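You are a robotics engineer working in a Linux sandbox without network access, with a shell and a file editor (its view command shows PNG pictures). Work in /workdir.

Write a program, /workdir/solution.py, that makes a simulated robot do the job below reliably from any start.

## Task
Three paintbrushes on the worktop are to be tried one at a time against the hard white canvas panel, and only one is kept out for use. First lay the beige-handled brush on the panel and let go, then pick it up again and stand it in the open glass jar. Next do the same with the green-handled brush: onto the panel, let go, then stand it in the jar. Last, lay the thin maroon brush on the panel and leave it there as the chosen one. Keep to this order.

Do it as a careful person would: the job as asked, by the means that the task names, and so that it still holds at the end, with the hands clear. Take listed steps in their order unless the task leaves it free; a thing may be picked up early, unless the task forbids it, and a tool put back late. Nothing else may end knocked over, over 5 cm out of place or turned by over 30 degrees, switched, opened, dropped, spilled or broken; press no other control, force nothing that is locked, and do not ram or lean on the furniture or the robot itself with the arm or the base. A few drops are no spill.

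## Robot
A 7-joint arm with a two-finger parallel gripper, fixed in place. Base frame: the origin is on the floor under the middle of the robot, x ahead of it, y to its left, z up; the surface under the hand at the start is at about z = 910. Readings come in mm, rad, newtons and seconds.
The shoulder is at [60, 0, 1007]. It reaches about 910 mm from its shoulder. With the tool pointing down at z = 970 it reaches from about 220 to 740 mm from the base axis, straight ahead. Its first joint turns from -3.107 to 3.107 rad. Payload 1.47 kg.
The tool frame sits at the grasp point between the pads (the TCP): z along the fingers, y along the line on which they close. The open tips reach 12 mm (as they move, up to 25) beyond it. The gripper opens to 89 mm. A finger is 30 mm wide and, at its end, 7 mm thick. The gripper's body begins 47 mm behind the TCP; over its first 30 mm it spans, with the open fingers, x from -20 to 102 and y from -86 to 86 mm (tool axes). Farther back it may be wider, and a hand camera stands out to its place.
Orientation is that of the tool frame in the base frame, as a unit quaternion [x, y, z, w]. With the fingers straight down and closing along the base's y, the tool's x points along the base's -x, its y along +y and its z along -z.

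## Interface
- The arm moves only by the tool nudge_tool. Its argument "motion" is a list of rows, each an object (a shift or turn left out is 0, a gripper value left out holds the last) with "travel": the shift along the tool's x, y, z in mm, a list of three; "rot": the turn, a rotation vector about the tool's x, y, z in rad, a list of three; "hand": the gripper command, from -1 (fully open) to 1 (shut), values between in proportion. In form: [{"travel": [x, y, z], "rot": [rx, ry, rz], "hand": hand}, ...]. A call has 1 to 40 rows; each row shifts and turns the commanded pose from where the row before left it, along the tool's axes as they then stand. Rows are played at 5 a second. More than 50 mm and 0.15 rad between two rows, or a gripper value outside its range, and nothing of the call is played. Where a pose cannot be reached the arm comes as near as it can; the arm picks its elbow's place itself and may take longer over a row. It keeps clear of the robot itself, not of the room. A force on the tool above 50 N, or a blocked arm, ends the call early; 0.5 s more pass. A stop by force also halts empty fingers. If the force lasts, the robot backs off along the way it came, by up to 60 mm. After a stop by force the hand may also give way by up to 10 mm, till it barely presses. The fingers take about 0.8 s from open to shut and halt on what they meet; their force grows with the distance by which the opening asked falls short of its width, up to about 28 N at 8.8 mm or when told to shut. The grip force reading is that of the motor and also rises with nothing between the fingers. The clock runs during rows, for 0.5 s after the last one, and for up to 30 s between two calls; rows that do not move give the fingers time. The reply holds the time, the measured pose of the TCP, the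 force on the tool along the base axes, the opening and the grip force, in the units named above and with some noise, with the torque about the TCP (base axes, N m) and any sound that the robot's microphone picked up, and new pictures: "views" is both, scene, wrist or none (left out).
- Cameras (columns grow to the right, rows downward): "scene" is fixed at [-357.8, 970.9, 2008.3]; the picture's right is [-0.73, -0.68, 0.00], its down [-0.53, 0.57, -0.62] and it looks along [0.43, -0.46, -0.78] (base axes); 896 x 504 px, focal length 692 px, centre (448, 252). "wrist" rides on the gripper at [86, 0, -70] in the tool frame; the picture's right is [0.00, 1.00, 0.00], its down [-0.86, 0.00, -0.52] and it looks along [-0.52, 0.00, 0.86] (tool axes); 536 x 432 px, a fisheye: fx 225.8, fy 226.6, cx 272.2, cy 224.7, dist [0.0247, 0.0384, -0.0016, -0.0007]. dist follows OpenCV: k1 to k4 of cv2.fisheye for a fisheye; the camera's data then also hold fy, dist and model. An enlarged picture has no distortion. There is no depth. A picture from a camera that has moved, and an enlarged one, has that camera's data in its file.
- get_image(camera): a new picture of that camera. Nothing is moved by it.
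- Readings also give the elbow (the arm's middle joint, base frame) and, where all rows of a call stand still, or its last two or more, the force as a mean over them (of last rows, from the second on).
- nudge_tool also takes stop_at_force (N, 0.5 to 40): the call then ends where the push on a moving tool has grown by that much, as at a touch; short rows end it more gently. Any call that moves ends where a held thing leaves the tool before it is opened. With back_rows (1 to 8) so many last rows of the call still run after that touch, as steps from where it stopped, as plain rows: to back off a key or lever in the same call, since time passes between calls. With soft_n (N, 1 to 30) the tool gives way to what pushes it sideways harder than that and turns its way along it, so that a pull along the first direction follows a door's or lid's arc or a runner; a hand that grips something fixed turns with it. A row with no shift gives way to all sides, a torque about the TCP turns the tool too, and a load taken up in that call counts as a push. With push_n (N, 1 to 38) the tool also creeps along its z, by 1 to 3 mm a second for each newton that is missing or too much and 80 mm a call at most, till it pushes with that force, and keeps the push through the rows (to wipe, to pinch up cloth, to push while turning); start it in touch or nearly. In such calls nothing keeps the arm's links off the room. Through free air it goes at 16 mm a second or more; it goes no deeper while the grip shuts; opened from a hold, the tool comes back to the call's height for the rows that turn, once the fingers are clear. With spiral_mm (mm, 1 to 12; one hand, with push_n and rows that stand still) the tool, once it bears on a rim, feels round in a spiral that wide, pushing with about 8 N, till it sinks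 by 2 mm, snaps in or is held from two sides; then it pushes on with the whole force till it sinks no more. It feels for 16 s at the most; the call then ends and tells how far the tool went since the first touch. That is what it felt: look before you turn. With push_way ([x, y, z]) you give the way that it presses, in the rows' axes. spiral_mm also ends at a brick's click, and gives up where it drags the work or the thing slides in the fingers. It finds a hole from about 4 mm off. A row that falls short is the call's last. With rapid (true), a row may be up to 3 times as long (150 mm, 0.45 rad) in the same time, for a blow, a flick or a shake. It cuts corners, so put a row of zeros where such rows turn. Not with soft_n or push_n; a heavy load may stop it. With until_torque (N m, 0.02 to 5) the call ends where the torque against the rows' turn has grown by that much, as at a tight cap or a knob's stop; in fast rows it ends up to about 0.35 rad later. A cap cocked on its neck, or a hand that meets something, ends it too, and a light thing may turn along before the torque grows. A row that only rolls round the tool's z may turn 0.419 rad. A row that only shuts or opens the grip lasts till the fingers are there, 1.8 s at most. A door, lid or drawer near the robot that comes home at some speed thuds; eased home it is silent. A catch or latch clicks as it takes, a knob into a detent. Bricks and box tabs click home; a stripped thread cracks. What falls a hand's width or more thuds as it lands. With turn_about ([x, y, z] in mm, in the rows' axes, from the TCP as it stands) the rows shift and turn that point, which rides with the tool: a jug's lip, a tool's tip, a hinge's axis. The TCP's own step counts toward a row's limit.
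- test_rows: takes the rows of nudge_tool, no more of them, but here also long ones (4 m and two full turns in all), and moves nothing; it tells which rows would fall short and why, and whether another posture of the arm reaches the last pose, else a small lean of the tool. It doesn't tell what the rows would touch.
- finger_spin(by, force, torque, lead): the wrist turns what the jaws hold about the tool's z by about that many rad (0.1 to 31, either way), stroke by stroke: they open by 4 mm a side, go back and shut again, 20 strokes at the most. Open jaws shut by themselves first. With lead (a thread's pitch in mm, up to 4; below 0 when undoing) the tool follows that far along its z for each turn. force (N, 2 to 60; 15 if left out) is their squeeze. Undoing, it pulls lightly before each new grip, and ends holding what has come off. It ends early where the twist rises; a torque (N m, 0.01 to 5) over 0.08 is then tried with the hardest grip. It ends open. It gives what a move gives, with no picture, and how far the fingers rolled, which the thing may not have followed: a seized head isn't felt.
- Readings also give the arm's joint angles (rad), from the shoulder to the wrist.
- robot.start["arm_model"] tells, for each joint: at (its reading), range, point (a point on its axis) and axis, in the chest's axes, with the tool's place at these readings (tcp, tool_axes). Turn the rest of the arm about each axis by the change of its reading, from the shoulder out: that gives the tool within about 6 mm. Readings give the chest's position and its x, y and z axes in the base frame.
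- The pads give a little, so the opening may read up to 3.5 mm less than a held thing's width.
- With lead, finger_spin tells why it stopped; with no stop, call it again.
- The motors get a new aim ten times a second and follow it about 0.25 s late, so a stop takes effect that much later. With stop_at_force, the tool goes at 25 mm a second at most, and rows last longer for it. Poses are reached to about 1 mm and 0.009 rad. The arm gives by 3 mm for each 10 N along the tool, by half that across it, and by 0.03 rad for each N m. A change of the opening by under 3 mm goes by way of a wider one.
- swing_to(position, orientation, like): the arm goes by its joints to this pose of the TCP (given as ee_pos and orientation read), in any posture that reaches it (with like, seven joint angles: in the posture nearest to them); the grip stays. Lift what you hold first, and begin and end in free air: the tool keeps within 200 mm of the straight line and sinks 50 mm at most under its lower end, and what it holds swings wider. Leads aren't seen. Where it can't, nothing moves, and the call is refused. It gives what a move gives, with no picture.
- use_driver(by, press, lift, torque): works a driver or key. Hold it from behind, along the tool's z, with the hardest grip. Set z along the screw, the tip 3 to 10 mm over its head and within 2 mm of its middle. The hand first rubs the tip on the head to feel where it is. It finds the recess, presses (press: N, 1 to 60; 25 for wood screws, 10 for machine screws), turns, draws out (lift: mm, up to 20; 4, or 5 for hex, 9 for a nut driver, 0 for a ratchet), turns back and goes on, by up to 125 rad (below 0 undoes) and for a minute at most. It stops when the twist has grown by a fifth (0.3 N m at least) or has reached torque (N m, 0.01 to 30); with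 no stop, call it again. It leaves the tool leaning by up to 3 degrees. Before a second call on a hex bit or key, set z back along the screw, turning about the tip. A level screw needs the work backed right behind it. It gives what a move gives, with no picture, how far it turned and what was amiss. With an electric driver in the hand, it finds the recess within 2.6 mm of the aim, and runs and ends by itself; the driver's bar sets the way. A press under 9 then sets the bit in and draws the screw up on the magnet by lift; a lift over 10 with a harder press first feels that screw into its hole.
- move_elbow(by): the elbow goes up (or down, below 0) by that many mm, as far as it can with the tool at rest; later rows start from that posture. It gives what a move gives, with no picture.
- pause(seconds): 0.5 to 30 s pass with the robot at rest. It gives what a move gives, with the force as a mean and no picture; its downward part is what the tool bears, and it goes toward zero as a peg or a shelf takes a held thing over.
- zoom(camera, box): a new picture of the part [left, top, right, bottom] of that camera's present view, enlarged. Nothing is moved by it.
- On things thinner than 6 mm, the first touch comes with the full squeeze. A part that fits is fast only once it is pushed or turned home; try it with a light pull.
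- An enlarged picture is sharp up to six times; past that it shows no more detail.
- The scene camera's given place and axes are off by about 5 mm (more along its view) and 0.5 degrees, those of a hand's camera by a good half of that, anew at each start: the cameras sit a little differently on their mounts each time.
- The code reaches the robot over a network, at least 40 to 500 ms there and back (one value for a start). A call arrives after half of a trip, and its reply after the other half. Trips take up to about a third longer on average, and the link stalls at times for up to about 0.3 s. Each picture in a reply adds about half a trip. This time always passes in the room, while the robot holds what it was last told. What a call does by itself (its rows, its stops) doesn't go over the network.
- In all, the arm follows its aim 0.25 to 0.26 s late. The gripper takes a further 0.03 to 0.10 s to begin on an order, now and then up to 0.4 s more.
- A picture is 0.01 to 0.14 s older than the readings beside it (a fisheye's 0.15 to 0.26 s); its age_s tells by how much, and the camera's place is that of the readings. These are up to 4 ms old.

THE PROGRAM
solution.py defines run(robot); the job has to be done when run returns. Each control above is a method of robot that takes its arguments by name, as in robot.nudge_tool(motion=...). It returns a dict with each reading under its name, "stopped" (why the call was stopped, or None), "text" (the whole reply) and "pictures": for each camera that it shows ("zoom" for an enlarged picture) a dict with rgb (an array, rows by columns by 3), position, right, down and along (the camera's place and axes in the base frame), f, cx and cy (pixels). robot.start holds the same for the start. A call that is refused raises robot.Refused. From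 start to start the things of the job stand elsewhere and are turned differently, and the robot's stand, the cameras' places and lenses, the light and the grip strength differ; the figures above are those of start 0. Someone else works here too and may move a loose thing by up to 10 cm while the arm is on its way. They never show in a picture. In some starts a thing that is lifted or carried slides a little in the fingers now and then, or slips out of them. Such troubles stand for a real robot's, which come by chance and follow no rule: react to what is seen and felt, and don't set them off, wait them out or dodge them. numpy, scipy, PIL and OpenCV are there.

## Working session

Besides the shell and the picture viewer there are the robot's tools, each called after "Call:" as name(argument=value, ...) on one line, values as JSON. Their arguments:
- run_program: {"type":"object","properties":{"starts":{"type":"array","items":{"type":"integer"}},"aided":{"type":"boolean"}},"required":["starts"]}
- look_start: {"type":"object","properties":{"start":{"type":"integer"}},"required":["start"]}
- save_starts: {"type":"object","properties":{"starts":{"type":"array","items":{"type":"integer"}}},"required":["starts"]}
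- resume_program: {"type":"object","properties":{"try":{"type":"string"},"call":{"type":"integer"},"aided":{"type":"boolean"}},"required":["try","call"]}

Start 0 reads:
time_s: 0.0
ee_pos: [298.4, 117.4, 1199.9]
orientation: [0.0, 1.0, 0.0, 0.0]
force: [-0.3, 0.6, 0.7]
ft_torque: [0.01, -0.01, -0.03]
opening: 88.7
gripper_force: 0.1
joint angles: [1.087, -0.651, -0.333, 1.878, -0.209, 1.881, -2.388]
elbow: [12.6, -129.2, 1270.1]
chest position: [-0.3, 0.1, 1006.9]
chest axes: [[1.0, 0.0, 0.0], [0.0, 1.0, 0.0], [0.0, 0.0, 1.0]]
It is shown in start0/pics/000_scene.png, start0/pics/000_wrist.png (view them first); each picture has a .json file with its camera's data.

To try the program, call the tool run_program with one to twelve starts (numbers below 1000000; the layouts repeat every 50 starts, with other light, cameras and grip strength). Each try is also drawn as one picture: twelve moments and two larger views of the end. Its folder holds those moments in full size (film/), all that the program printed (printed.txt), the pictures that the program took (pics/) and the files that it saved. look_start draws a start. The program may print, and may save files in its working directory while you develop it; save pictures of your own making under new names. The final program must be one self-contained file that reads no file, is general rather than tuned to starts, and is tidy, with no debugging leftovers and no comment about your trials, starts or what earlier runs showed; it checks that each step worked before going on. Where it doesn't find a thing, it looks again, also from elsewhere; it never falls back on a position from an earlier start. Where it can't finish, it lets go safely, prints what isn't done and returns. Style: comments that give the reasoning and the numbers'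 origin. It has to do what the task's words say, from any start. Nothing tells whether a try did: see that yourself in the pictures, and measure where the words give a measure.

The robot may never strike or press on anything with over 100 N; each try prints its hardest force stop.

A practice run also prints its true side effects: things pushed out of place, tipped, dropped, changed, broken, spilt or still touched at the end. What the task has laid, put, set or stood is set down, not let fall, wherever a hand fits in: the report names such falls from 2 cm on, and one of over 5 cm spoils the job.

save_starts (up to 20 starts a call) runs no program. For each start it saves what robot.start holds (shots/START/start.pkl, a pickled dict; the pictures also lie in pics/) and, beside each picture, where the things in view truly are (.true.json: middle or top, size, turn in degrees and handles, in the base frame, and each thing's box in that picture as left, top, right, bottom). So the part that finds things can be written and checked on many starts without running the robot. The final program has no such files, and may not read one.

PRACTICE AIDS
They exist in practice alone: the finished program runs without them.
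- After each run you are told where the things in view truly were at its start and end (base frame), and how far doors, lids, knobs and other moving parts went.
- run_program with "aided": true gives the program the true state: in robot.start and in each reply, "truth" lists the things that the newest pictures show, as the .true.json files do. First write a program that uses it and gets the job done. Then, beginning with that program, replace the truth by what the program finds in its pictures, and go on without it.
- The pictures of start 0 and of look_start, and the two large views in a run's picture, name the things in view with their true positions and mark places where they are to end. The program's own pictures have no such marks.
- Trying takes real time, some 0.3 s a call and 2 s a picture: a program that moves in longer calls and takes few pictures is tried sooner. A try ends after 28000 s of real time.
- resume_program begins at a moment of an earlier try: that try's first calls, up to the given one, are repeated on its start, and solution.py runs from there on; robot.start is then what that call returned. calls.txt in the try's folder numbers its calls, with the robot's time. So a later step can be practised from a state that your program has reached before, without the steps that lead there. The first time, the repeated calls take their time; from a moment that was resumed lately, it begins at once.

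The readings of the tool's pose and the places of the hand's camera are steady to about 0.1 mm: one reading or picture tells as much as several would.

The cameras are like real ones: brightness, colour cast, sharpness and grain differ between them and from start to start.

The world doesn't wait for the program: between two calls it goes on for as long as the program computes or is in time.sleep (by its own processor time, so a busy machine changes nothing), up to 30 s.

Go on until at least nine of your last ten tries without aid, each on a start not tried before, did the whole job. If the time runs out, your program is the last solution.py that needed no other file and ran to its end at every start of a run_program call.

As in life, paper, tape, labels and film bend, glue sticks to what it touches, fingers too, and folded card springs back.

```bash
cd /workdir; ls -laR . | head -50; cat start0/pics/*.json; nproc; free -g; python3 -c "import cv2, scipy, numpy; print(cv2.__version__, scipy.__version__, numpy.__version__)"; pip list 2>/dev/null
```

```text
.:
total 16
drwxr-xr-x  4 agent agent 4096 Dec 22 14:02 .
drwxr-xr-x 22 root  root  4096 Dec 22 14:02 ..
drwxr-xr-x  2 agent agent 4096 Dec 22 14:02 pics
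drwxr-xr-x  3 agent agent 4096 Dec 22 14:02 start0

./pics:
total 8
drwxr-xr-x 2 agent agent 4096 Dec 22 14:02 .
drwxr-xr-x 4 agent agent 4096 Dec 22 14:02 ..

./start0:
total 12
drwxr-xr-x 3 agent agent 4096 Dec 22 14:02 .
drwxr-xr-x 4 agent agent 4096 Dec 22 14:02 ..
drwxr-xr-x 2 agent agent 4096 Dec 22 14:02 pics

./start0/pics:
total 1060
drwxr-xr-x 2 agent agent   4096 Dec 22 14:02 .
drwxr-xr-x 3 agent agent   4096 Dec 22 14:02 ..
-rw-r--r-- 1 agent agent    197 Jan  1  1970 000_scene.json
-rw-r--r-- 1 agent agent 731522 Jan  1  1970 000_scene.png
-rw-r--r-- 1 agent agent    271 Jan  1  1970 000_wrist.json
-rw-r--r-- 1 agent agent 332868 Jan  1  1970 000_wrist.png
{"position": [-357.8, 970.9, 2008.3], "right": [-0.731, -0.6824, 0.0], "down": [-0.5329, 0.5708, -0.6247], "along": [0.4263, -0.4567, -0.7808], "f": 692.4, "cx": 448.0, "cy": 252.0, "age_s": 0.057}{"position": [211.8, 116.9, 1268.9], "right": [0.0003, 1.0, -0.0018], "down": [0.8565, 0.0006, 0.5161], "along": [0.5161, -0.0017, -0.8565], "f": 225.8, "cx": 272.2, "cy": 224.7, "fy": 226.6, "dist": [0.0247, 0.0384, -0.0016, -0.0007], "model": "fisheye", "age_s": 0.186}2
               total        used        free      shared  buff/cache   available
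Mem:               3           0           3           0           0           3
Swap:              0           0           0
4.12.0 1.16.1 2.3.5
```

View /workdir/start0/pics/000_scene.png

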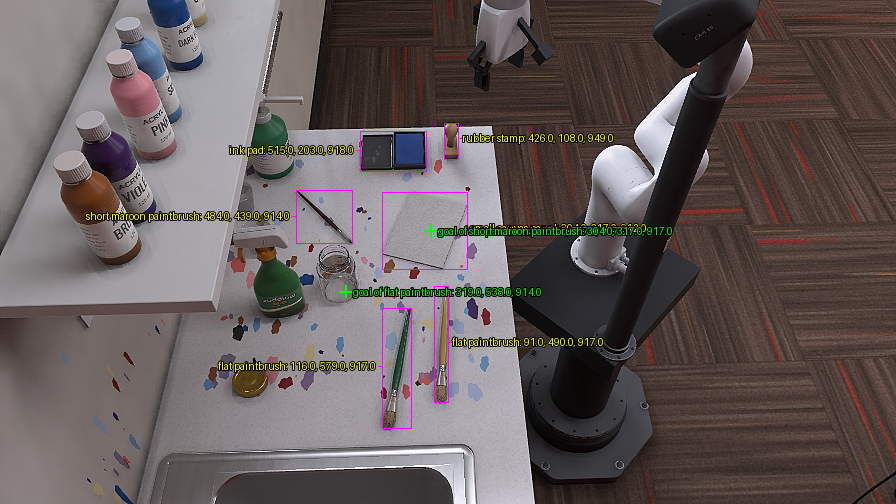

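View /workdir/start0/pics/000_wrist.png

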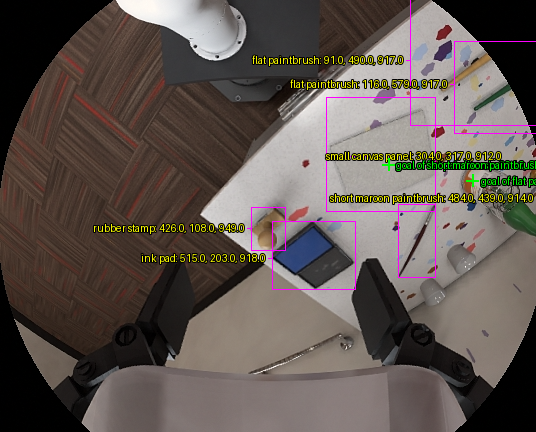

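Call:
save_starts(starts=[0,1,2,3,4,5,6,7,8,9,10,11,12,13,14,15,16,17,18,19])

```text
shots/0: start.pkl, pics/000_scene.true.json, pics/000_wrist.true.json
shots/1: start.pkl, pics/000_scene.true.json, pics/000_wrist.true.json
shots/2: start.pkl, pics/000_scene.true.json, pics/000_wrist.true.json
shots/3: start.pkl, pics/000_scene.true.json, pics/000_wrist.true.json
shots/4: start.pkl, pics/000_scene.true.json, pics/000_wrist.true.json
shots/5: start.pkl, pics/000_scene.true.json, pics/000_wrist.true.json
shots/6: start.pkl, pics/000_scene.true.json, pics/000_wrist.true.json
shots/7: start.pkl, pics/000_scene.true.json, pics/000_wrist.true.json
shots/8: start.pkl, pics/000_scene.true.json, pics/000_wrist.true.json
shots/9: start.pkl, pics/000_scene.true.json, pics/000_wrist.true.json
shots/10: start.pkl, pics/000_scene.true.json, pics/000_wrist.true.json
shots/11: start.pkl, pics/000_scene.true.json, pics/000_wrist.true.json
shots/12: start.pkl, pics/000_scene.true.json, pics/000_wrist.true.json
shots/13: start.pkl, pics/000_scene.true.json, pics/000_wrist.true.json
shots/14: start.pkl, pics/000_scene.true.json, pics/000_wrist.true.json
shots/15: start.pkl, pics/000_scene.true.json, pics/000_wrist.true.json
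shots/16: start.pkl, pics/000_scene.true.json, pics/000_wrist.true.json
shots/17: start.pkl, pics/000_scene.true.json, pics/000_wrist.true.json
shots/18: start.pkl, pics/000_scene.true.json, pics/000_wrist.true.json
shots/19: start.pkl, pics/000_scene.true.json, pics/000_wrist.true.json
```

Call:
look_start(start=1)

```text
time_s: 0.0
ee_pos: [261.2, 355.3, 1208.5]
orientation: [0.0, 1.0, 0.0, 0.0]
force: [-0.3, 0.1, 0.3]
ft_torque: [0.0, -0.05, 0.02]
opening: 88.8
gripper_force: 0.1
joint angles: [1.051, -0.126, 0.003, 1.475, 0.0, 1.794, -2.086]
elbow: [69.0, 16.1, 1304.3]
chest position: [0.1, -0.0, 1006.9]
chest axes: [[1.0, 0.0, 0.0], [0.0, 1.0, 0.0], [0.0, 0.0, 1.0]]
pictures: runs/002_start1/pics/000_scene.png, runs/002_start1/pics/000_wrist.png
```

```bash
cd /workdir; ls -R shots/0; cat shots/0/pics/000_scene.true.json; echo; cat shots/1/pics/000_scene.true.json; python3 -c "
import pickle
d=pickle.load(open('shots/0/start.pkl','rb'))
for k,v in d.items():
    if k=='pictures':
        for c,p in v.items(): print(c,{a:(b if a!='rgb' else b.shape) for a,b in p.items()})
    else: print(k,v)
"
```

```text
shots/0:
pics
start.pkl

shots/0/pics:
000_scene.json
000_scene.png
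000_scene.true.json
000_wrist.json
000_wrist.png
000_wrist.true.json
{"time_s": 0.0, "things": [{"name": "flat paintbrush", "centre": [91.0, 490.0, 917.0], "size": [240.0, 22.0, 14.0], "yaw": 130.0, "tilt": 0, "foot_top_z": [909.0, 925.0], "box": [434, 286, 448, 402]}, {"name": "small canvas panel", "centre": [304.0, 317.0, 912.0], "size": [127.0, 178.0, 4.0], "yaw": -154.0, "tilt": 0, "foot_top_z": [910.0, 914.0], "box": [382, 192, 467, 269]}, {"name": "brush jar", "top": [319.0, 538.0, 914.0], "size": [49.0, 49.0], "yaw": 53.0}, {"name": "flat paintbrush", "centre": [116.0, 579.0, 917.0], "size": [240.0, 22.0, 14.0], "yaw": 126.0, "tilt": 0, "foot_top_z": [909.0, 925.0], "box": [382, 308, 411, 428]}, {"name": "short maroon paintbrush", "centre": [484.0, 439.0, 914.0], "size": [200.0, 9.0, 9.0], "yaw": 174.0, "tilt": 1, "foot_top_z": [908.0, 921.0], "box": [296, 190, 352, 243]}, {"name": "rubber stamp", "centre": [426.0, 108.0, 949.0], "size": [62.0, 32.0, 78.0], "yaw": -45.0, "tilt": 0, "foot_top_z": [910.0, 988.0], "handles": [[426.0, 108.0, 971.0]], "box": [444, 123, 458, 159]}, {"name": "ink pad", "centre": [515.0, 203.0, 918.0], "size": [110.0, 144.0, 16.0], "yaw": -45.0, "tilt": 0, "foot_top_z": [910.0, 926.0], "box": [360, 131, 426, 171]}]}
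{"time_s": 0.0, "things": [{"name": "flat paintbrush", "centre": [140.0, 390.0, 917.0], "size": [240.0, 22.0, 14.0], "yaw": 161.0, "tilt": 0, "foot_top_z": [909.0, 925.0], "box": [475, 301, 502, 451]}, {"name": "small canvas panel", "centre": [375.0, 291.0, 912.0], "size": [127.0, 178.0, 4.0], "yaw": -135.0, "tilt": 0, "foot_top_z": [910.0, 914.0], "box": [459, 192, 576, 293]}, {"name": "brush jar", "top": [238.0, 727.0, 914.0], "size": [49.0, 49.0], "yaw": -155.0}, {"name": "flat paintbrush", "centre": [276.0, 501.0, 917.0], "size": [240.0, 22.0, 14.0], "yaw": 158.0, "tilt": 0, "foot_top_z": [909.0, 925.0], "box": [378, 245, 423, 374]}, {"name": "short maroon paintbrush", "centre": [509.0, 414.0, 914.0], "size": [200.0, 9.0, 9.0], "yaw": -76.0, "tilt": 1, "foot_top_z": [908.0, 921.0], "box": [382, 173, 484, 210]}, {"name": "water mister trigger", "centre": [458.0, 671.0, 1090.0], "handles": [[462.0, 676.0, 1085.0]], "moves": "turns", "axis": [-0.82, 0.57, 0.0], "pivot": [456.0, 667.0, 1113.0], "now": -0.0, "shut_open": [0.0, 20.0], "box": [262, 155, 274, 174]}, {"name": "water mister", "centre": [441.0, 646.0, 1022.0], "size": [99.0, 52.0, 225.0], "yaw": -125.0, "tilt": 0, "foot_top_z": [910.0, 1135.0], "box": [249, 133, 334, 255]}, {"name": "rubber stamp", "centre": [497.0, 108.0, 949.0], "size": [62.0, 32.0, 78.0], "yaw": -45.0, "tilt": 0, "foot_top_z": [910.0, 988.0], "handles": [[497.0, 108.0, 971.0]], "box": [584, 142, 615, 187]}, {"name": "mixing cup", "centre": [558.0, 551.0, 936.0], "size": [62.0, 60.0, 52.0], "yaw": 135.0, "tilt": 0, "foot_top_z": [910.0, 962.0], "box": [335, 151, 370, 192]}]}stopped None
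text time_s: 0.0
ee_pos: [298.4, 117.4, 1199.9]
orientation: [0.0, 1.0, 0.0, 0.0]
force: [-0.3, 0.6, 0.7]
ft_torque: [0.01, -0.01, -0.03]
opening: 88.7
gripper_force: 0.1
joint angles: [1.087, -0.651, -0.333, 1.878, -0.209, 1.881, -2.388]
elbow: [12.6, -129.2, 1270.1]
chest position: [-0.3, 0.1, 1006.9]
chest axes: [[1.0, 0.0, 0.0], [0.0, 1.0, 0.0], [0.0, 0.0, 1.0]]
time_s 0.0
ee_pos [298.4, 117.4, 1199.9]
orientation [0.0, 1.0, 0.0, 0.0]
force [-0.3, 0.6, 0.7]
ft_torque [0.01, -0.01, -0.03]
opening 88.7
gripper_force 0.1
joint angles [1.087, -0.651, -0.333, 1.878, -0.209, 1.881, -2.388]
elbow [12.6, -129.2, 1270.1]
chest position [-0.3, 0.1, 1006.9]
chest axes [[1.0, 0.0, 0.0], [0.0, 1.0, 0.0], [0.0, 0.0, 1.0]]
scene {'position': array([-357.8,  970.9, 2008.3]), 'right': array([-0.731 , -0.6824,  0.    ]), 'down': array([-0.5329,  0.5708, -0.6247]), 'along': array([ 0.4263, -0.4567, -0.7808]), 'f': 692.4, 'cx': 448.0, 'cy': 252.0, 'age_s': 0.057, 'rgb': (504, 896, 3)}
wrist {'position': array([ 211.8,  116.9, 1268.9]), 'right': array([ 3.0e-04,  1.0e+00, -1.8e-03]), 'down': array([8.565e-01, 6.000e-04, 5.161e-01]), 'along': array([ 0.5161, -0.0017, -0.8565]), 'f': 225.8, 'cx': 272.2, 'cy': 224.7, 'fy': 226.6, 'dist': array([ 0.0247,  0.0384, -0.0016, -0.0007]), 'model': 'fisheye', 'age_s': 0.186, 'rgb': (432, 536, 3)}
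arm_model {'at': [1.08734, -0.65101, -0.33336, 1.87815, -0.20944, 1.88129, -2.38761], 'range': [[-3.05433, 3.05433], [-2.02458, 2.05949], [-3.05433, 3.05433], [-0.05236, 3.15905], [-3.05433, 3.05433], [-1.65806, 3.10669], [-3.05433, 3.05433]], 'point': [[60.0, 0.0, 0.0], [60.0, 0.0, 0.0], [-22.5, -157.2, 233.1], [11.0, -130.3, 263.1], [243.0, 65.4, 439.8], [243.0, 65.4, 439.8], [298.4, 117.4, 342.8]], 'axis': [[0.0, 0.0, 1.0], [-0.8854, 0.4648, 0.0], [-0.2817, -0.5366, 0.7955], [-0.7157, 0.6697, 0.1983], [0.6944, 0.6517, 0.3052], [-0.6844, 0.7291, 0.0002], [-0.0004, -0.0001, -1.0]], 'slides': [False, False, False, False, False, False, False], 'tcp': [298.3, 117.4, 193.0], 'tool_axes': [[-1.0, 0.0002, 0.0004], [0.0002, 1.0, -0.0001], [-0.0004, -0.0001, -1.0]]}
```

View /workdir/runs/002_start1/pics/000_scene.png

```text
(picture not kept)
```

```bash
cd /workdir; mkdir -p dev; cat > dev/sheet.py <<'E'
import pickle,sys,numpy as np,cv2
def sheet(ids,cam,out,cols=2):
    ims=[]
    for i in ids:
        d=pickle.load(open(f'shots/{i}/start.pkl','rb'))
        im=d['pictures'][cam]['rgb'][:,:,::-1].copy()
        cv2.putText(im,str(i),(10,30),0,1,(0,255,255),2)
        ims.append(im)
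    while len(ims)%cols: ims.append(np.zeros_like(ims[0]))
    cv2.imwrite(out,np.vstack([np.hstack(ims[k:k+cols]) for k in range(0,len(ims),cols)]))
if __name__=='__main__':
    sheet(range(2,8),'scene','dev/s1.png')
    sheet(range(8,14),'scene','dev/s2.png')
    sheet(range(14,20),'scene','dev/s3.png')
E
python3 dev/sheet.py; python3 - <<'E'
import json,pickle,numpy as np
for i in range(20):
    d=pickle.load(open(f'/workdir/shots/{i}/start.pkl','rb'))
    t=json.load(open(f'/workdir/shots/{i}/pics/000_scene.true.json'))['things']
    s=d['pictures']['scene']
    print(i,'ee',d['ee_pos'],'cam',s['position'],s['f'],'chest',d['chest position'])
    for x in t:
        print('    ',x['name'],x.get('centre',x.get('top')),x.get('size'),x.get('yaw'),x.get('foot_top_z'))
E
```

```text
0 ee [298.4, 117.4, 1199.9] cam [-357.8  970.9 2008.3] 692.4 chest [-0.3, 0.1, 1006.9]
     flat paintbrush [91.0, 490.0, 917.0] [240.0, 22.0, 14.0] 130.0 [909.0, 925.0]
     small canvas panel [304.0, 317.0, 912.0] [127.0, 178.0, 4.0] -154.0 [910.0, 914.0]
     brush jar [319.0, 538.0, 914.0] [49.0, 49.0] 53.0 None
     flat paintbrush [116.0, 579.0, 917.0] [240.0, 22.0, 14.0] 126.0 [909.0, 925.0]
     short maroon paintbrush [484.0, 439.0, 914.0] [200.0, 9.0, 9.0] 174.0 [908.0, 921.0]
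     rubber stamp [426.0, 108.0, 949.0] [62.0, 32.0, 78.0] -45.0 [910.0, 988.0]
     ink pad [515.0, 203.0, 918.0] [110.0, 144.0, 16.0] -45.0 [910.0, 926.0]
1 ee [261.2, 355.3, 1208.5] cam [-276.9  518.6 1783. ] 643.1 chest [0.1, -0.0, 1006.9]
     flat paintbrush [140.0, 390.0, 917.0] [240.0, 22.0, 14.0] 161.0 [909.0, 925.0]
     small canvas panel [375.0, 291.0, 912.0] [127.0, 178.0, 4.0] -135.0 [910.0, 914.0]
     brush jar [238.0, 727.0, 914.0] [49.0, 49.0] -155.0 None
     flat paintbrush [276.0, 501.0, 917.0] [240.0, 22.0, 14.0] 158.0 [909.0, 925.0]
     short maroon paintbrush [509.0, 414.0, 914.0] [200.0, 9.0, 9.0] -76.0 [908.0, 921.0]
     water mister trigger [458.0, 671.0, 1090.0] None None None
     water mister [441.0, 646.0, 1022.0] [99.0, 52.0, 225.0] -125.0 [910.0, 1135.0]
     rubber stamp [497.0, 108.0, 949.0] [62.0, 32.0, 78.0] -45.0 [910.0, 988.0]
     mixing cup [558.0, 551.0, 936.0] [62.0, 60.0, 52.0] 135.0 [910.0, 962.0]
2 ee [337.6, 316.6, 1177.9] cam [-166.8  799.9 1729.8] 582.6 chest [0.0, -0.1, 1007.0]
     flat paintbrush [43.0, 462.0, 917.0] [240.0, 22.0, 14.0] 139.0 [909.0, 925.0]
     small canvas panel [320.0, 304.0, 912.0] [127.0, 178.0, 4.0] 109.0 [910.0, 914.0]
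     brush jar [161.0, 709.0, 914.0] [49.0, 49.0] 6.0 None
     flat paintbrush [107.0, 580.0, 917.0] [240.0, 22.0, 14.0] 163.0 [909.0, 925.0]
     short maroon paintbrush [425.0, 464.0, 914.0] [200.0, 9.0, 9.0] 143.0 [908.0, 921.0]
     green paint pump head [616.0, 412.0, 1095.0] None None None
     rubber stamp [462.0, 144.0, 949.0] [62.0, 32.0, 78.0] -45.0 [910.0, 988.0]
     ink pad [550.0, 239.0, 918.0] [110.0, 144.0, 16.0] -45.0 [910.0, 926.0]
     green paint pump [631.0, 427.0, 988.0] [88.0, 88.0, 157.0] -45.0 [910.0, 1067.0]
     mixing cup [468.0, 590.0, 936.0] [62.0, 60.0, 52.0] 135.0 [910.0, 962.0]
     water mister [405.0, 681.0, 1022.0] [99.0, 52.0, 225.0] -125.0 [910.0, 1135.0]
     water mister trigger [423.0, 706.0, 1090.0] None None None
     mixing cup [579.0, 552.0, 936.0] [62.0, 60.0, 52.0] 135.0 [910.0, 962.0]
3 ee [385.0, 256.6, 1169.2] cam [-324.5  629.9 1691.1] 617.4 chest [-0.0, -0.1, 1007.0]
     flat paintbrush [142.0, 523.0, 917.0] [240.0, 22.0, 14.0] 143.0 [909.0, 925.0]
     small canvas panel [373.0, 378.0, 912.0] [127.0, 178.0, 4.0] -107.0 [910.0, 914.0]
     flat paintbrush [208.0, 590.0, 917.0] [240.0, 22.0, 14.0] 135.0 [909.0, 925.0]
     short maroon paintbrush [546.0, 473.0, 914.0] [200.0, 9.0, 9.0] 139.0 [908.0, 921.0]
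     rubber stamp [462.0, 144.0, 949.0] [62.0, 32.0, 78.0] -45.0 [910.0, 988.0]
     ink pad [550.0, 239.0, 918.0] [110.0, 144.0, 16.0] -45.0 [910.0, 926.0]
     green paint pump head [697.0, 435.0, 1095.0] None None None
     top sink unit drawer [395.0, 418.0, 787.0] None None None
     green paint pump [712.0, 450.0, 988.0] [88.0, 88.0, 157.0] -45.0 [910.0, 1067.0]
4 ee [388.0, 90.7, 1233.1] cam [ 264.1  740.4 1733.3] 606.4 chest [0.2, 0.0, 1007.1]
     flat paintbrush [323.0, 339.0, 917.0] [240.0, 22.0, 14.0] 83.0 [909.0, 925.0]
     small canvas panel [382.0, 40.0, 912.0] [127.0, 178.0, 4.0] -70.0 [910.0, 914.0]
     flat paintbrush [440.0, 368.0, 917.0] [240.0, 22.0, 14.0] 90.0 [909.0, 925.0]
     short maroon paintbrush [608.0, 30.0, 914.0] [200.0, 9.0, 9.0] 15.0 [908.0, 921.0]
     glass jar [554.0, 143.0, 961.0] [72.0, 72.0, 103.0] -56.0 [910.0, 1013.0]
     green paint pump head [677.0, -87.0, 1095.0] None None None
     rubber stamp [378.0, -175.0, 949.0] [62.0, 32.0, 78.0] -90.0 [910.0, 988.0]
     water mister trigger [748.0, 251.0, 1090.0] None None None
     ink pad [508.0, -170.0, 918.0] [110.0, 144.0, 16.0] -90.0 [910.0, 926.0]
     water mister [718.0, 245.0, 1022.0] [99.0, 52.0, 225.0] -170.0 [910.0, 1135.0]
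     mixing cup [698.0, 143.0, 936.0] [62.0, 60.0, 52.0] 90.0 [910.0, 962.0]
     green paint pump [698.0, -87.0, 988.0] [88.0, 88.0, 157.0] -90.0 [910.0, 1067.0]
5 ee [42.6, 389.2, 1196.1] cam [ 501.8 -115.9 1639.6] 578.3 chest [0.0, 0.1, 1007.2]
     flat paintbrush [93.0, 475.0, 917.0] [240.0, 22.0, 14.0] 135.0 [909.0, 925.0]
     small canvas panel [324.0, 327.0, 912.0] [127.0, 178.0, 4.0] -4.0 [910.0, 914.0]
     brush jar [214.0, 783.0, 914.0] [49.0, 49.0] 44.0 None
     flat paintbrush [212.0, 574.0, 917.0] [240.0, 22.0, 14.0] 10.0 [909.0, 925.0]
     short maroon paintbrush [474.0, 474.0, 914.0] [200.0, 9.0, 9.0] 130.0 [908.0, 921.0]
6 ee [293.0, 129.7, 1205.7] cam [ 741.6  125.2 1601.6] 601.1 chest [-0.0, -0.0, 1007.1]
     flat paintbrush [217.0, 483.0, 917.0] [240.0, 22.0, 14.0] 50.0 [909.0, 925.0]
     small canvas panel [321.0, 355.0, 912.0] [127.0, 178.0, 4.0] 100.0 [910.0, 914.0]
     brush jar [272.0, 713.0, 914.0] [49.0, 49.0] -14.0 None
     flat paintbrush [155.0, 648.0, 917.0] [240.0, 22.0, 14.0] 116.0 [909.0, 925.0]
     short maroon paintbrush [404.0, 503.0, 914.0] [200.0, 9.0, 9.0] 135.0 [908.0, 921.0]
     rubber stamp [462.0, 214.0, 949.0] [62.0, 32.0, 78.0] -45.0 [910.0, 988.0]
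     ink pad [550.0, 310.0, 918.0] [110.0, 144.0, 16.0] -45.0 [910.0, 926.0]
7 ee [-101.9, 410.1, 1131.1] cam [ 656.6 -177.1 1535.7] 687.0 chest [0.0, -0.1, 1007.1]
     flat paintbrush [58.0, 444.0, 917.0] [240.0, 22.0, 14.0] 176.0 [909.0, 925.0]
     small canvas panel [322.0, 298.0, 912.0] [127.0, 178.0, 4.0] -81.0 [910.0, 914.0]
     brush jar [459.0, 739.0, 914.0] [49.0, 49.0] -140.0 None
     flat paintbrush [187.0, 569.0, 917.0] [240.0, 22.0, 14.0] 135.0 [909.0, 925.0]
     short maroon paintbrush [459.0, 466.0, 914.0] [200.0, 9.0, 9.0] 91.0 [908.0, 921.0]
8 ee [354.8, 250.8, 1180.6] cam [-590.2  579.6 1470.6] 634.5 chest [0.1, -0.0, 1007.0]
     flat paintbrush [1.0, 552.0, 917.0] [240.0, 22.0, 14.0] 126.0 [909.0, 925.0]
     small canvas panel [233.0, 328.0, 912.0] [127.0, 178.0, 4.0] 29.0 [910.0, 914.0]
     brush jar [149.0, 634.0, 914.0] [49.0, 49.0] 18.0 None
     flat paintbrush [111.0, 564.0, 917.0] [240.0, 22.0, 14.0] 135.0 [909.0, 925.0]
     short maroon paintbrush [383.0, 407.0, 914.0] [200.0, 9.0, 9.0] -74.0 [908.0, 921.0]
     rubber stamp [391.0, 144.0, 949.0] [62.0, 32.0, 78.0] -45.0 [910.0, 988.0]
     ink pad [479.0, 239.0, 918.0] [110.0, 144.0, 16.0] -45.0 [910.0, 926.0]
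     green paint pump head [600.0, 409.0, 1095.0] None None None
     green paint pump [615.0, 424.0, 988.0] [88.0, 88.0, 157.0] -45.0 [910.0, 1067.0]
     mixing cup [453.0, 587.0, 936.0] [62.0, 60.0, 52.0] 135.0 [910.0, 962.0]
     top sink unit drawer [324.0, 418.0, 787.0] None None None
     mixing cup [564.0, 549.0, 936.0] [62.0, 60.0, 52.0] 135.0 [910.0, 962.0]
9 ee [156.0, 351.9, 1234.9] cam [ 706.1 -178.9 1948. ] 692.4 chest [0.0, 0.0, 1006.8]
     flat paintbrush [105.0, 387.0, 917.0] [240.0, 22.0, 14.0] 140.0 [909.0, 925.0]
     small canvas panel [315.0, 231.0, 912.0] [127.0, 178.0, 4.0] -135.0 [910.0, 914.0]
     flat paintbrush [156.0, 467.0, 917.0] [240.0, 22.0, 14.0] 135.0 [909.0, 925.0]
     short maroon paintbrush [372.0, 405.0, 914.0] [200.0, 9.0, 9.0] 103.0 [908.0, 921.0]
     glass jar [136.0, 596.0, 961.0] [72.0, 72.0, 103.0] 164.0 [910.0, 1013.0]
10 ee [397.2, 297.0, 1186.4] cam [-493.  1196.8 1682.5] 692.4 chest [-0.2, 0.0, 1007.0]
     flat paintbrush [82.0, 554.0, 917.0] [240.0, 22.0, 14.0] 135.0 [909.0, 925.0]
     small canvas panel [340.0, 424.0, 912.0] [127.0, 178.0, 4.0] -110.0 [910.0, 914.0]
     brush jar [151.0, 580.0, 914.0] [49.0, 49.0] 36.0 None
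     flat paintbrush [137.0, 744.0, 917.0] [240.0, 22.0, 14.0] 47.0 [909.0, 925.0]
     short maroon paintbrush [443.0, 602.0, 914.0] [200.0, 9.0, 9.0] 133.0 [908.0, 921.0]
     rubber stamp [497.0, 179.0, 949.0] [62.0, 32.0, 78.0] -45.0 [910.0, 988.0]
     green paint pump head [635.0, 464.0, 1095.0] None None None
     ink pad [585.0, 274.0, 918.0] [110.0, 144.0, 16.0] -45.0 [910.0, 926.0]
     green paint pump [650.0, 479.0, 988.0] [88.0, 88.0, 157.0] -45.0 [910.0, 1067.0]
     mixing cup [487.0, 641.0, 936.0] [62.0, 60.0, 52.0] 135.0 [910.0, 962.0]
     glass jar [151.0, 580.0, 961.0] [72.0, 72.0, 103.0] 36.0 [910.0, 1013.0]
     mixing cup [598.0, 604.0, 936.0] [62.0, 60.0, 52.0] 135.0 [910.0, 962.0]
11 ee [264.1, 289.2, 1221.7] cam [ 856.5   -1.8 1533.3] 569.6 chest [0.0, -0.0, 1007.0]
     flat paintbrush [135.0, 557.0, 917.0] [240.0, 22.0, 14.0] 127.0 [909.0, 925.0]
     small canvas panel [378.0, 330.0, 912.0] [127.0, 178.0, 4.0] 125.0 [910.0, 914.0]
     brush jar [289.0, 735.0, 914.0] [49.0, 49.0] -16.0 None
     flat paintbrush [249.0, 515.0, 917.0] [240.0, 22.0, 14.0] 135.0 [909.0, 925.0]
     short maroon paintbrush [555.0, 433.0, 914.0] [200.0, 9.0, 9.0] 104.0 [908.0, 921.0]
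     rubber stamp [532.0, 144.0, 949.0] [62.0, 32.0, 78.0] -45.0 [910.0, 988.0]
12 ee [94.5, 453.1, 1182.4] cam [ 588.1 -160.2 1600.4] 594.1 chest [-0.0, -0.1, 1007.1]
     flat paintbrush [49.0, 452.0, 917.0] [240.0, 22.0, 14.0] 138.0 [909.0, 925.0]
     small canvas panel [310.0, 275.0, 912.0] [127.0, 178.0, 4.0] -97.0 [910.0, 914.0]
     brush jar [187.0, 720.0, 914.0] [49.0, 49.0] -5.0 None
     flat paintbrush [120.0, 537.0, 917.0] [240.0, 22.0, 14.0] 143.0 [909.0, 925.0]
     short maroon paintbrush [474.0, 408.0, 914.0] [200.0, 9.0, 9.0] 141.0 [908.0, 921.0]
     glass jar [187.0, 720.0, 961.0] [72.0, 72.0, 103.0] -5.0 [910.0, 1013.0]
     water mister trigger [423.0, 635.0, 1090.0] None None None
     water mister [405.0, 610.0, 1022.0] [99.0, 52.0, 225.0] -125.0 [910.0, 1135.0]
     lid [318.0, 742.0, 917.0] [61.0, 61.0, 14.0] 135.0 [910.0, 924.0]
13 ee [367.3, 181.2, 1222.8] cam [ 697.1 -122.  1517.3] 581.7 chest [0.0, 0.1, 1006.8]
     flat paintbrush [150.0, 477.0, 917.0] [240.0, 22.0, 14.0] 163.0 [909.0, 925.0]
     small canvas panel [356.0, 291.0, 912.0] [127.0, 178.0, 4.0] -158.0 [910.0, 914.0]
     brush jar [243.0, 752.0, 914.0] [49.0, 49.0] 30.0 None
     flat paintbrush [254.0, 636.0, 917.0] [240.0, 22.0, 14.0] 135.0 [909.0, 925.0]
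     short maroon paintbrush [438.0, 577.0, 914.0] [200.0, 9.0, 9.0] 128.0 [908.0, 921.0]
     rubber stamp [497.0, 179.0, 949.0] [62.0, 32.0, 78.0] -45.0 [910.0, 988.0]
     ink pad [585.0, 274.0, 918.0] [110.0, 144.0, 16.0] -45.0 [910.0, 926.0]
14 ee [292.1, 131.4, 1209.1] cam [ 661.2 -117.6 1581.2] 606.7 chest [-0.1, -0.1, 1007.0]
     flat paintbrush [203.0, 382.0, 917.0] [240.0, 22.0, 14.0] 136.0 [909.0, 925.0]
     small canvas panel [377.0, 238.0, 912.0] [127.0, 178.0, 4.0] -135.0 [910.0, 914.0]
     brush jar [397.0, 537.0, 914.0] [49.0, 49.0] 52.0 None
     flat paintbrush [168.0, 487.0, 917.0] [240.0, 22.0, 14.0] 133.0 [909.0, 925.0]
     short maroon paintbrush [468.0, 381.0, 914.0] [200.0, 9.0, 9.0] 167.0 [908.0, 921.0]
     rubber stamp [497.0, 108.0, 949.0] [62.0, 32.0, 78.0] -45.0 [910.0, 988.0]
     ink pad [585.0, 203.0, 918.0] [110.0, 144.0, 16.0] -45.0 [910.0, 926.0]
15 ee [-86.3, 382.2, 1188.3] cam [ 858.  -251.  1831.9] 692.4 chest [-0.1, 0.0, 1007.1]
     flat paintbrush [92.0, 500.0, 917.0] [240.0, 22.0, 14.0] 157.0 [909.0, 925.0]
     small canvas panel [399.0, 338.0, 912.0] [127.0, 178.0, 4.0] -2.0 [910.0, 914.0]
     brush jar [185.0, 803.0, 914.0] [49.0, 49.0] 67.0 None
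     flat paintbrush [263.0, 551.0, 917.0] [240.0, 22.0, 14.0] 148.0 [909.0, 925.0]
     short maroon paintbrush [485.0, 489.0, 914.0] [200.0, 9.0, 9.0] 146.0 [908.0, 921.0]
16 ee [414.6, -119.6, 1144.3] cam [  16.5 -801.3 1535.8] 585.5 chest [0.0, -0.0, 1007.3]
     flat paintbrush [512.0, -119.0, 917.0] [240.0, 22.0, 14.0] 40.0 [909.0, 925.0]
     small canvas panel [310.0, -374.0, 912.0] [127.0, 178.0, 4.0] 139.0 [910.0, 914.0]
     brush jar [784.0, -258.0, 914.0] [49.0, 49.0] 72.0 None
     flat paintbrush [547.0, -205.0, 917.0] [240.0, 22.0, 14.0] 42.0 [909.0, 925.0]
     short maroon paintbrush [484.0, -455.0, 914.0] [200.0, 9.0, 9.0] 108.0 [908.0, 921.0]
     glass jar [784.0, -258.0, 961.0] [72.0, 72.0, 103.0] 72.0 [910.0, 1013.0]
17 ee [-0.7, 430.4, 1177.8] cam [ -54.3 1021.8 1579.1] 608.2 chest [0.1, -0.1, 1007.0]
     flat paintbrush [155.0, 537.0, 917.0] [240.0, 22.0, 14.0] 135.0 [909.0, 925.0]
     small canvas panel [339.0, 292.0, 912.0] [127.0, 178.0, 4.0] -149.0 [910.0, 914.0]
     brush jar [249.0, 727.0, 914.0] [49.0, 49.0] -154.0 None
     flat paintbrush [196.0, 613.0, 917.0] [240.0, 22.0, 14.0] 158.0 [909.0, 925.0]
     short maroon paintbrush [492.0, 429.0, 914.0] [200.0, 9.0, 9.0] 120.0 [908.0, 921.0]
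     glass jar [249.0, 727.0, 961.0] [72.0, 72.0, 103.0] -154.0 [910.0, 1013.0]
18 ee [259.9, 309.2, 1224.9] cam [-422.3  325.6 1654.9] 682.3 chest [0.1, -0.1, 1007.0]
     flat paintbrush [103.0, 407.0, 917.0] [240.0, 22.0, 14.0] 143.0 [909.0, 925.0]
     small canvas panel [293.0, 279.0, 912.0] [127.0, 178.0, 4.0] -135.0 [910.0, 914.0]
     flat paintbrush [137.0, 546.0, 917.0] [240.0, 22.0, 14.0] 154.0 [909.0, 925.0]
     short maroon paintbrush [463.0, 408.0, 914.0] [200.0, 9.0, 9.0] 43.0 [908.0, 921.0]
     glass jar [379.0, 450.0, 961.0] [72.0, 72.0, 103.0] 174.0 [910.0, 1013.0]
     rubber stamp [462.0, 144.0, 949.0] [62.0, 32.0, 78.0] -45.0 [910.0, 988.0]
     green paint pump head [623.0, 361.0, 1095.0] None None None
     ink pad [550.0, 239.0, 918.0] [110.0, 144.0, 16.0] -45.0 [910.0, 926.0]
     mixing cup [475.0, 539.0, 936.0] [62.0, 60.0, 52.0] 135.0 [910.0, 962.0]
     water mister trigger [423.0, 706.0, 1090.0] None None None
19 ee [165.0, 403.3, 1189.9] cam [-109.7  954.5 1589. ] 692.4 chest [0.1, -0.1, 1007.0]
     flat paintbrush [177.0, 488.0, 917.0] [240.0, 22.0, 14.0] 135.0 [909.0, 925.0]
     small canvas panel [388.0, 298.0, 912.0] [127.0, 178.0, 4.0] 130.0 [910.0, 914.0]
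     brush jar [274.0, 647.0, 914.0] [49.0, 49.0] 62.0 None
     flat paintbrush [275.0, 519.0, 917.0] [240.0, 22.0, 14.0] 139.0 [909.0, 925.0]
     short maroon paintbrush [557.0, 422.0, 914.0] [200.0, 9.0, 9.0] 50.0 [908.0, 921.0]
     glass jar [274.0, 647.0, 961.0] [72.0, 72.0, 103.0] 62.0 [910.0, 1013.0]
     water mister [441.0, 646.0, 1022.0] [99.0, 52.0, 225.0] -125.0 [910.0, 1135.0]
     water mister trigger [458.0, 671.0, 1090.0] None None None
```

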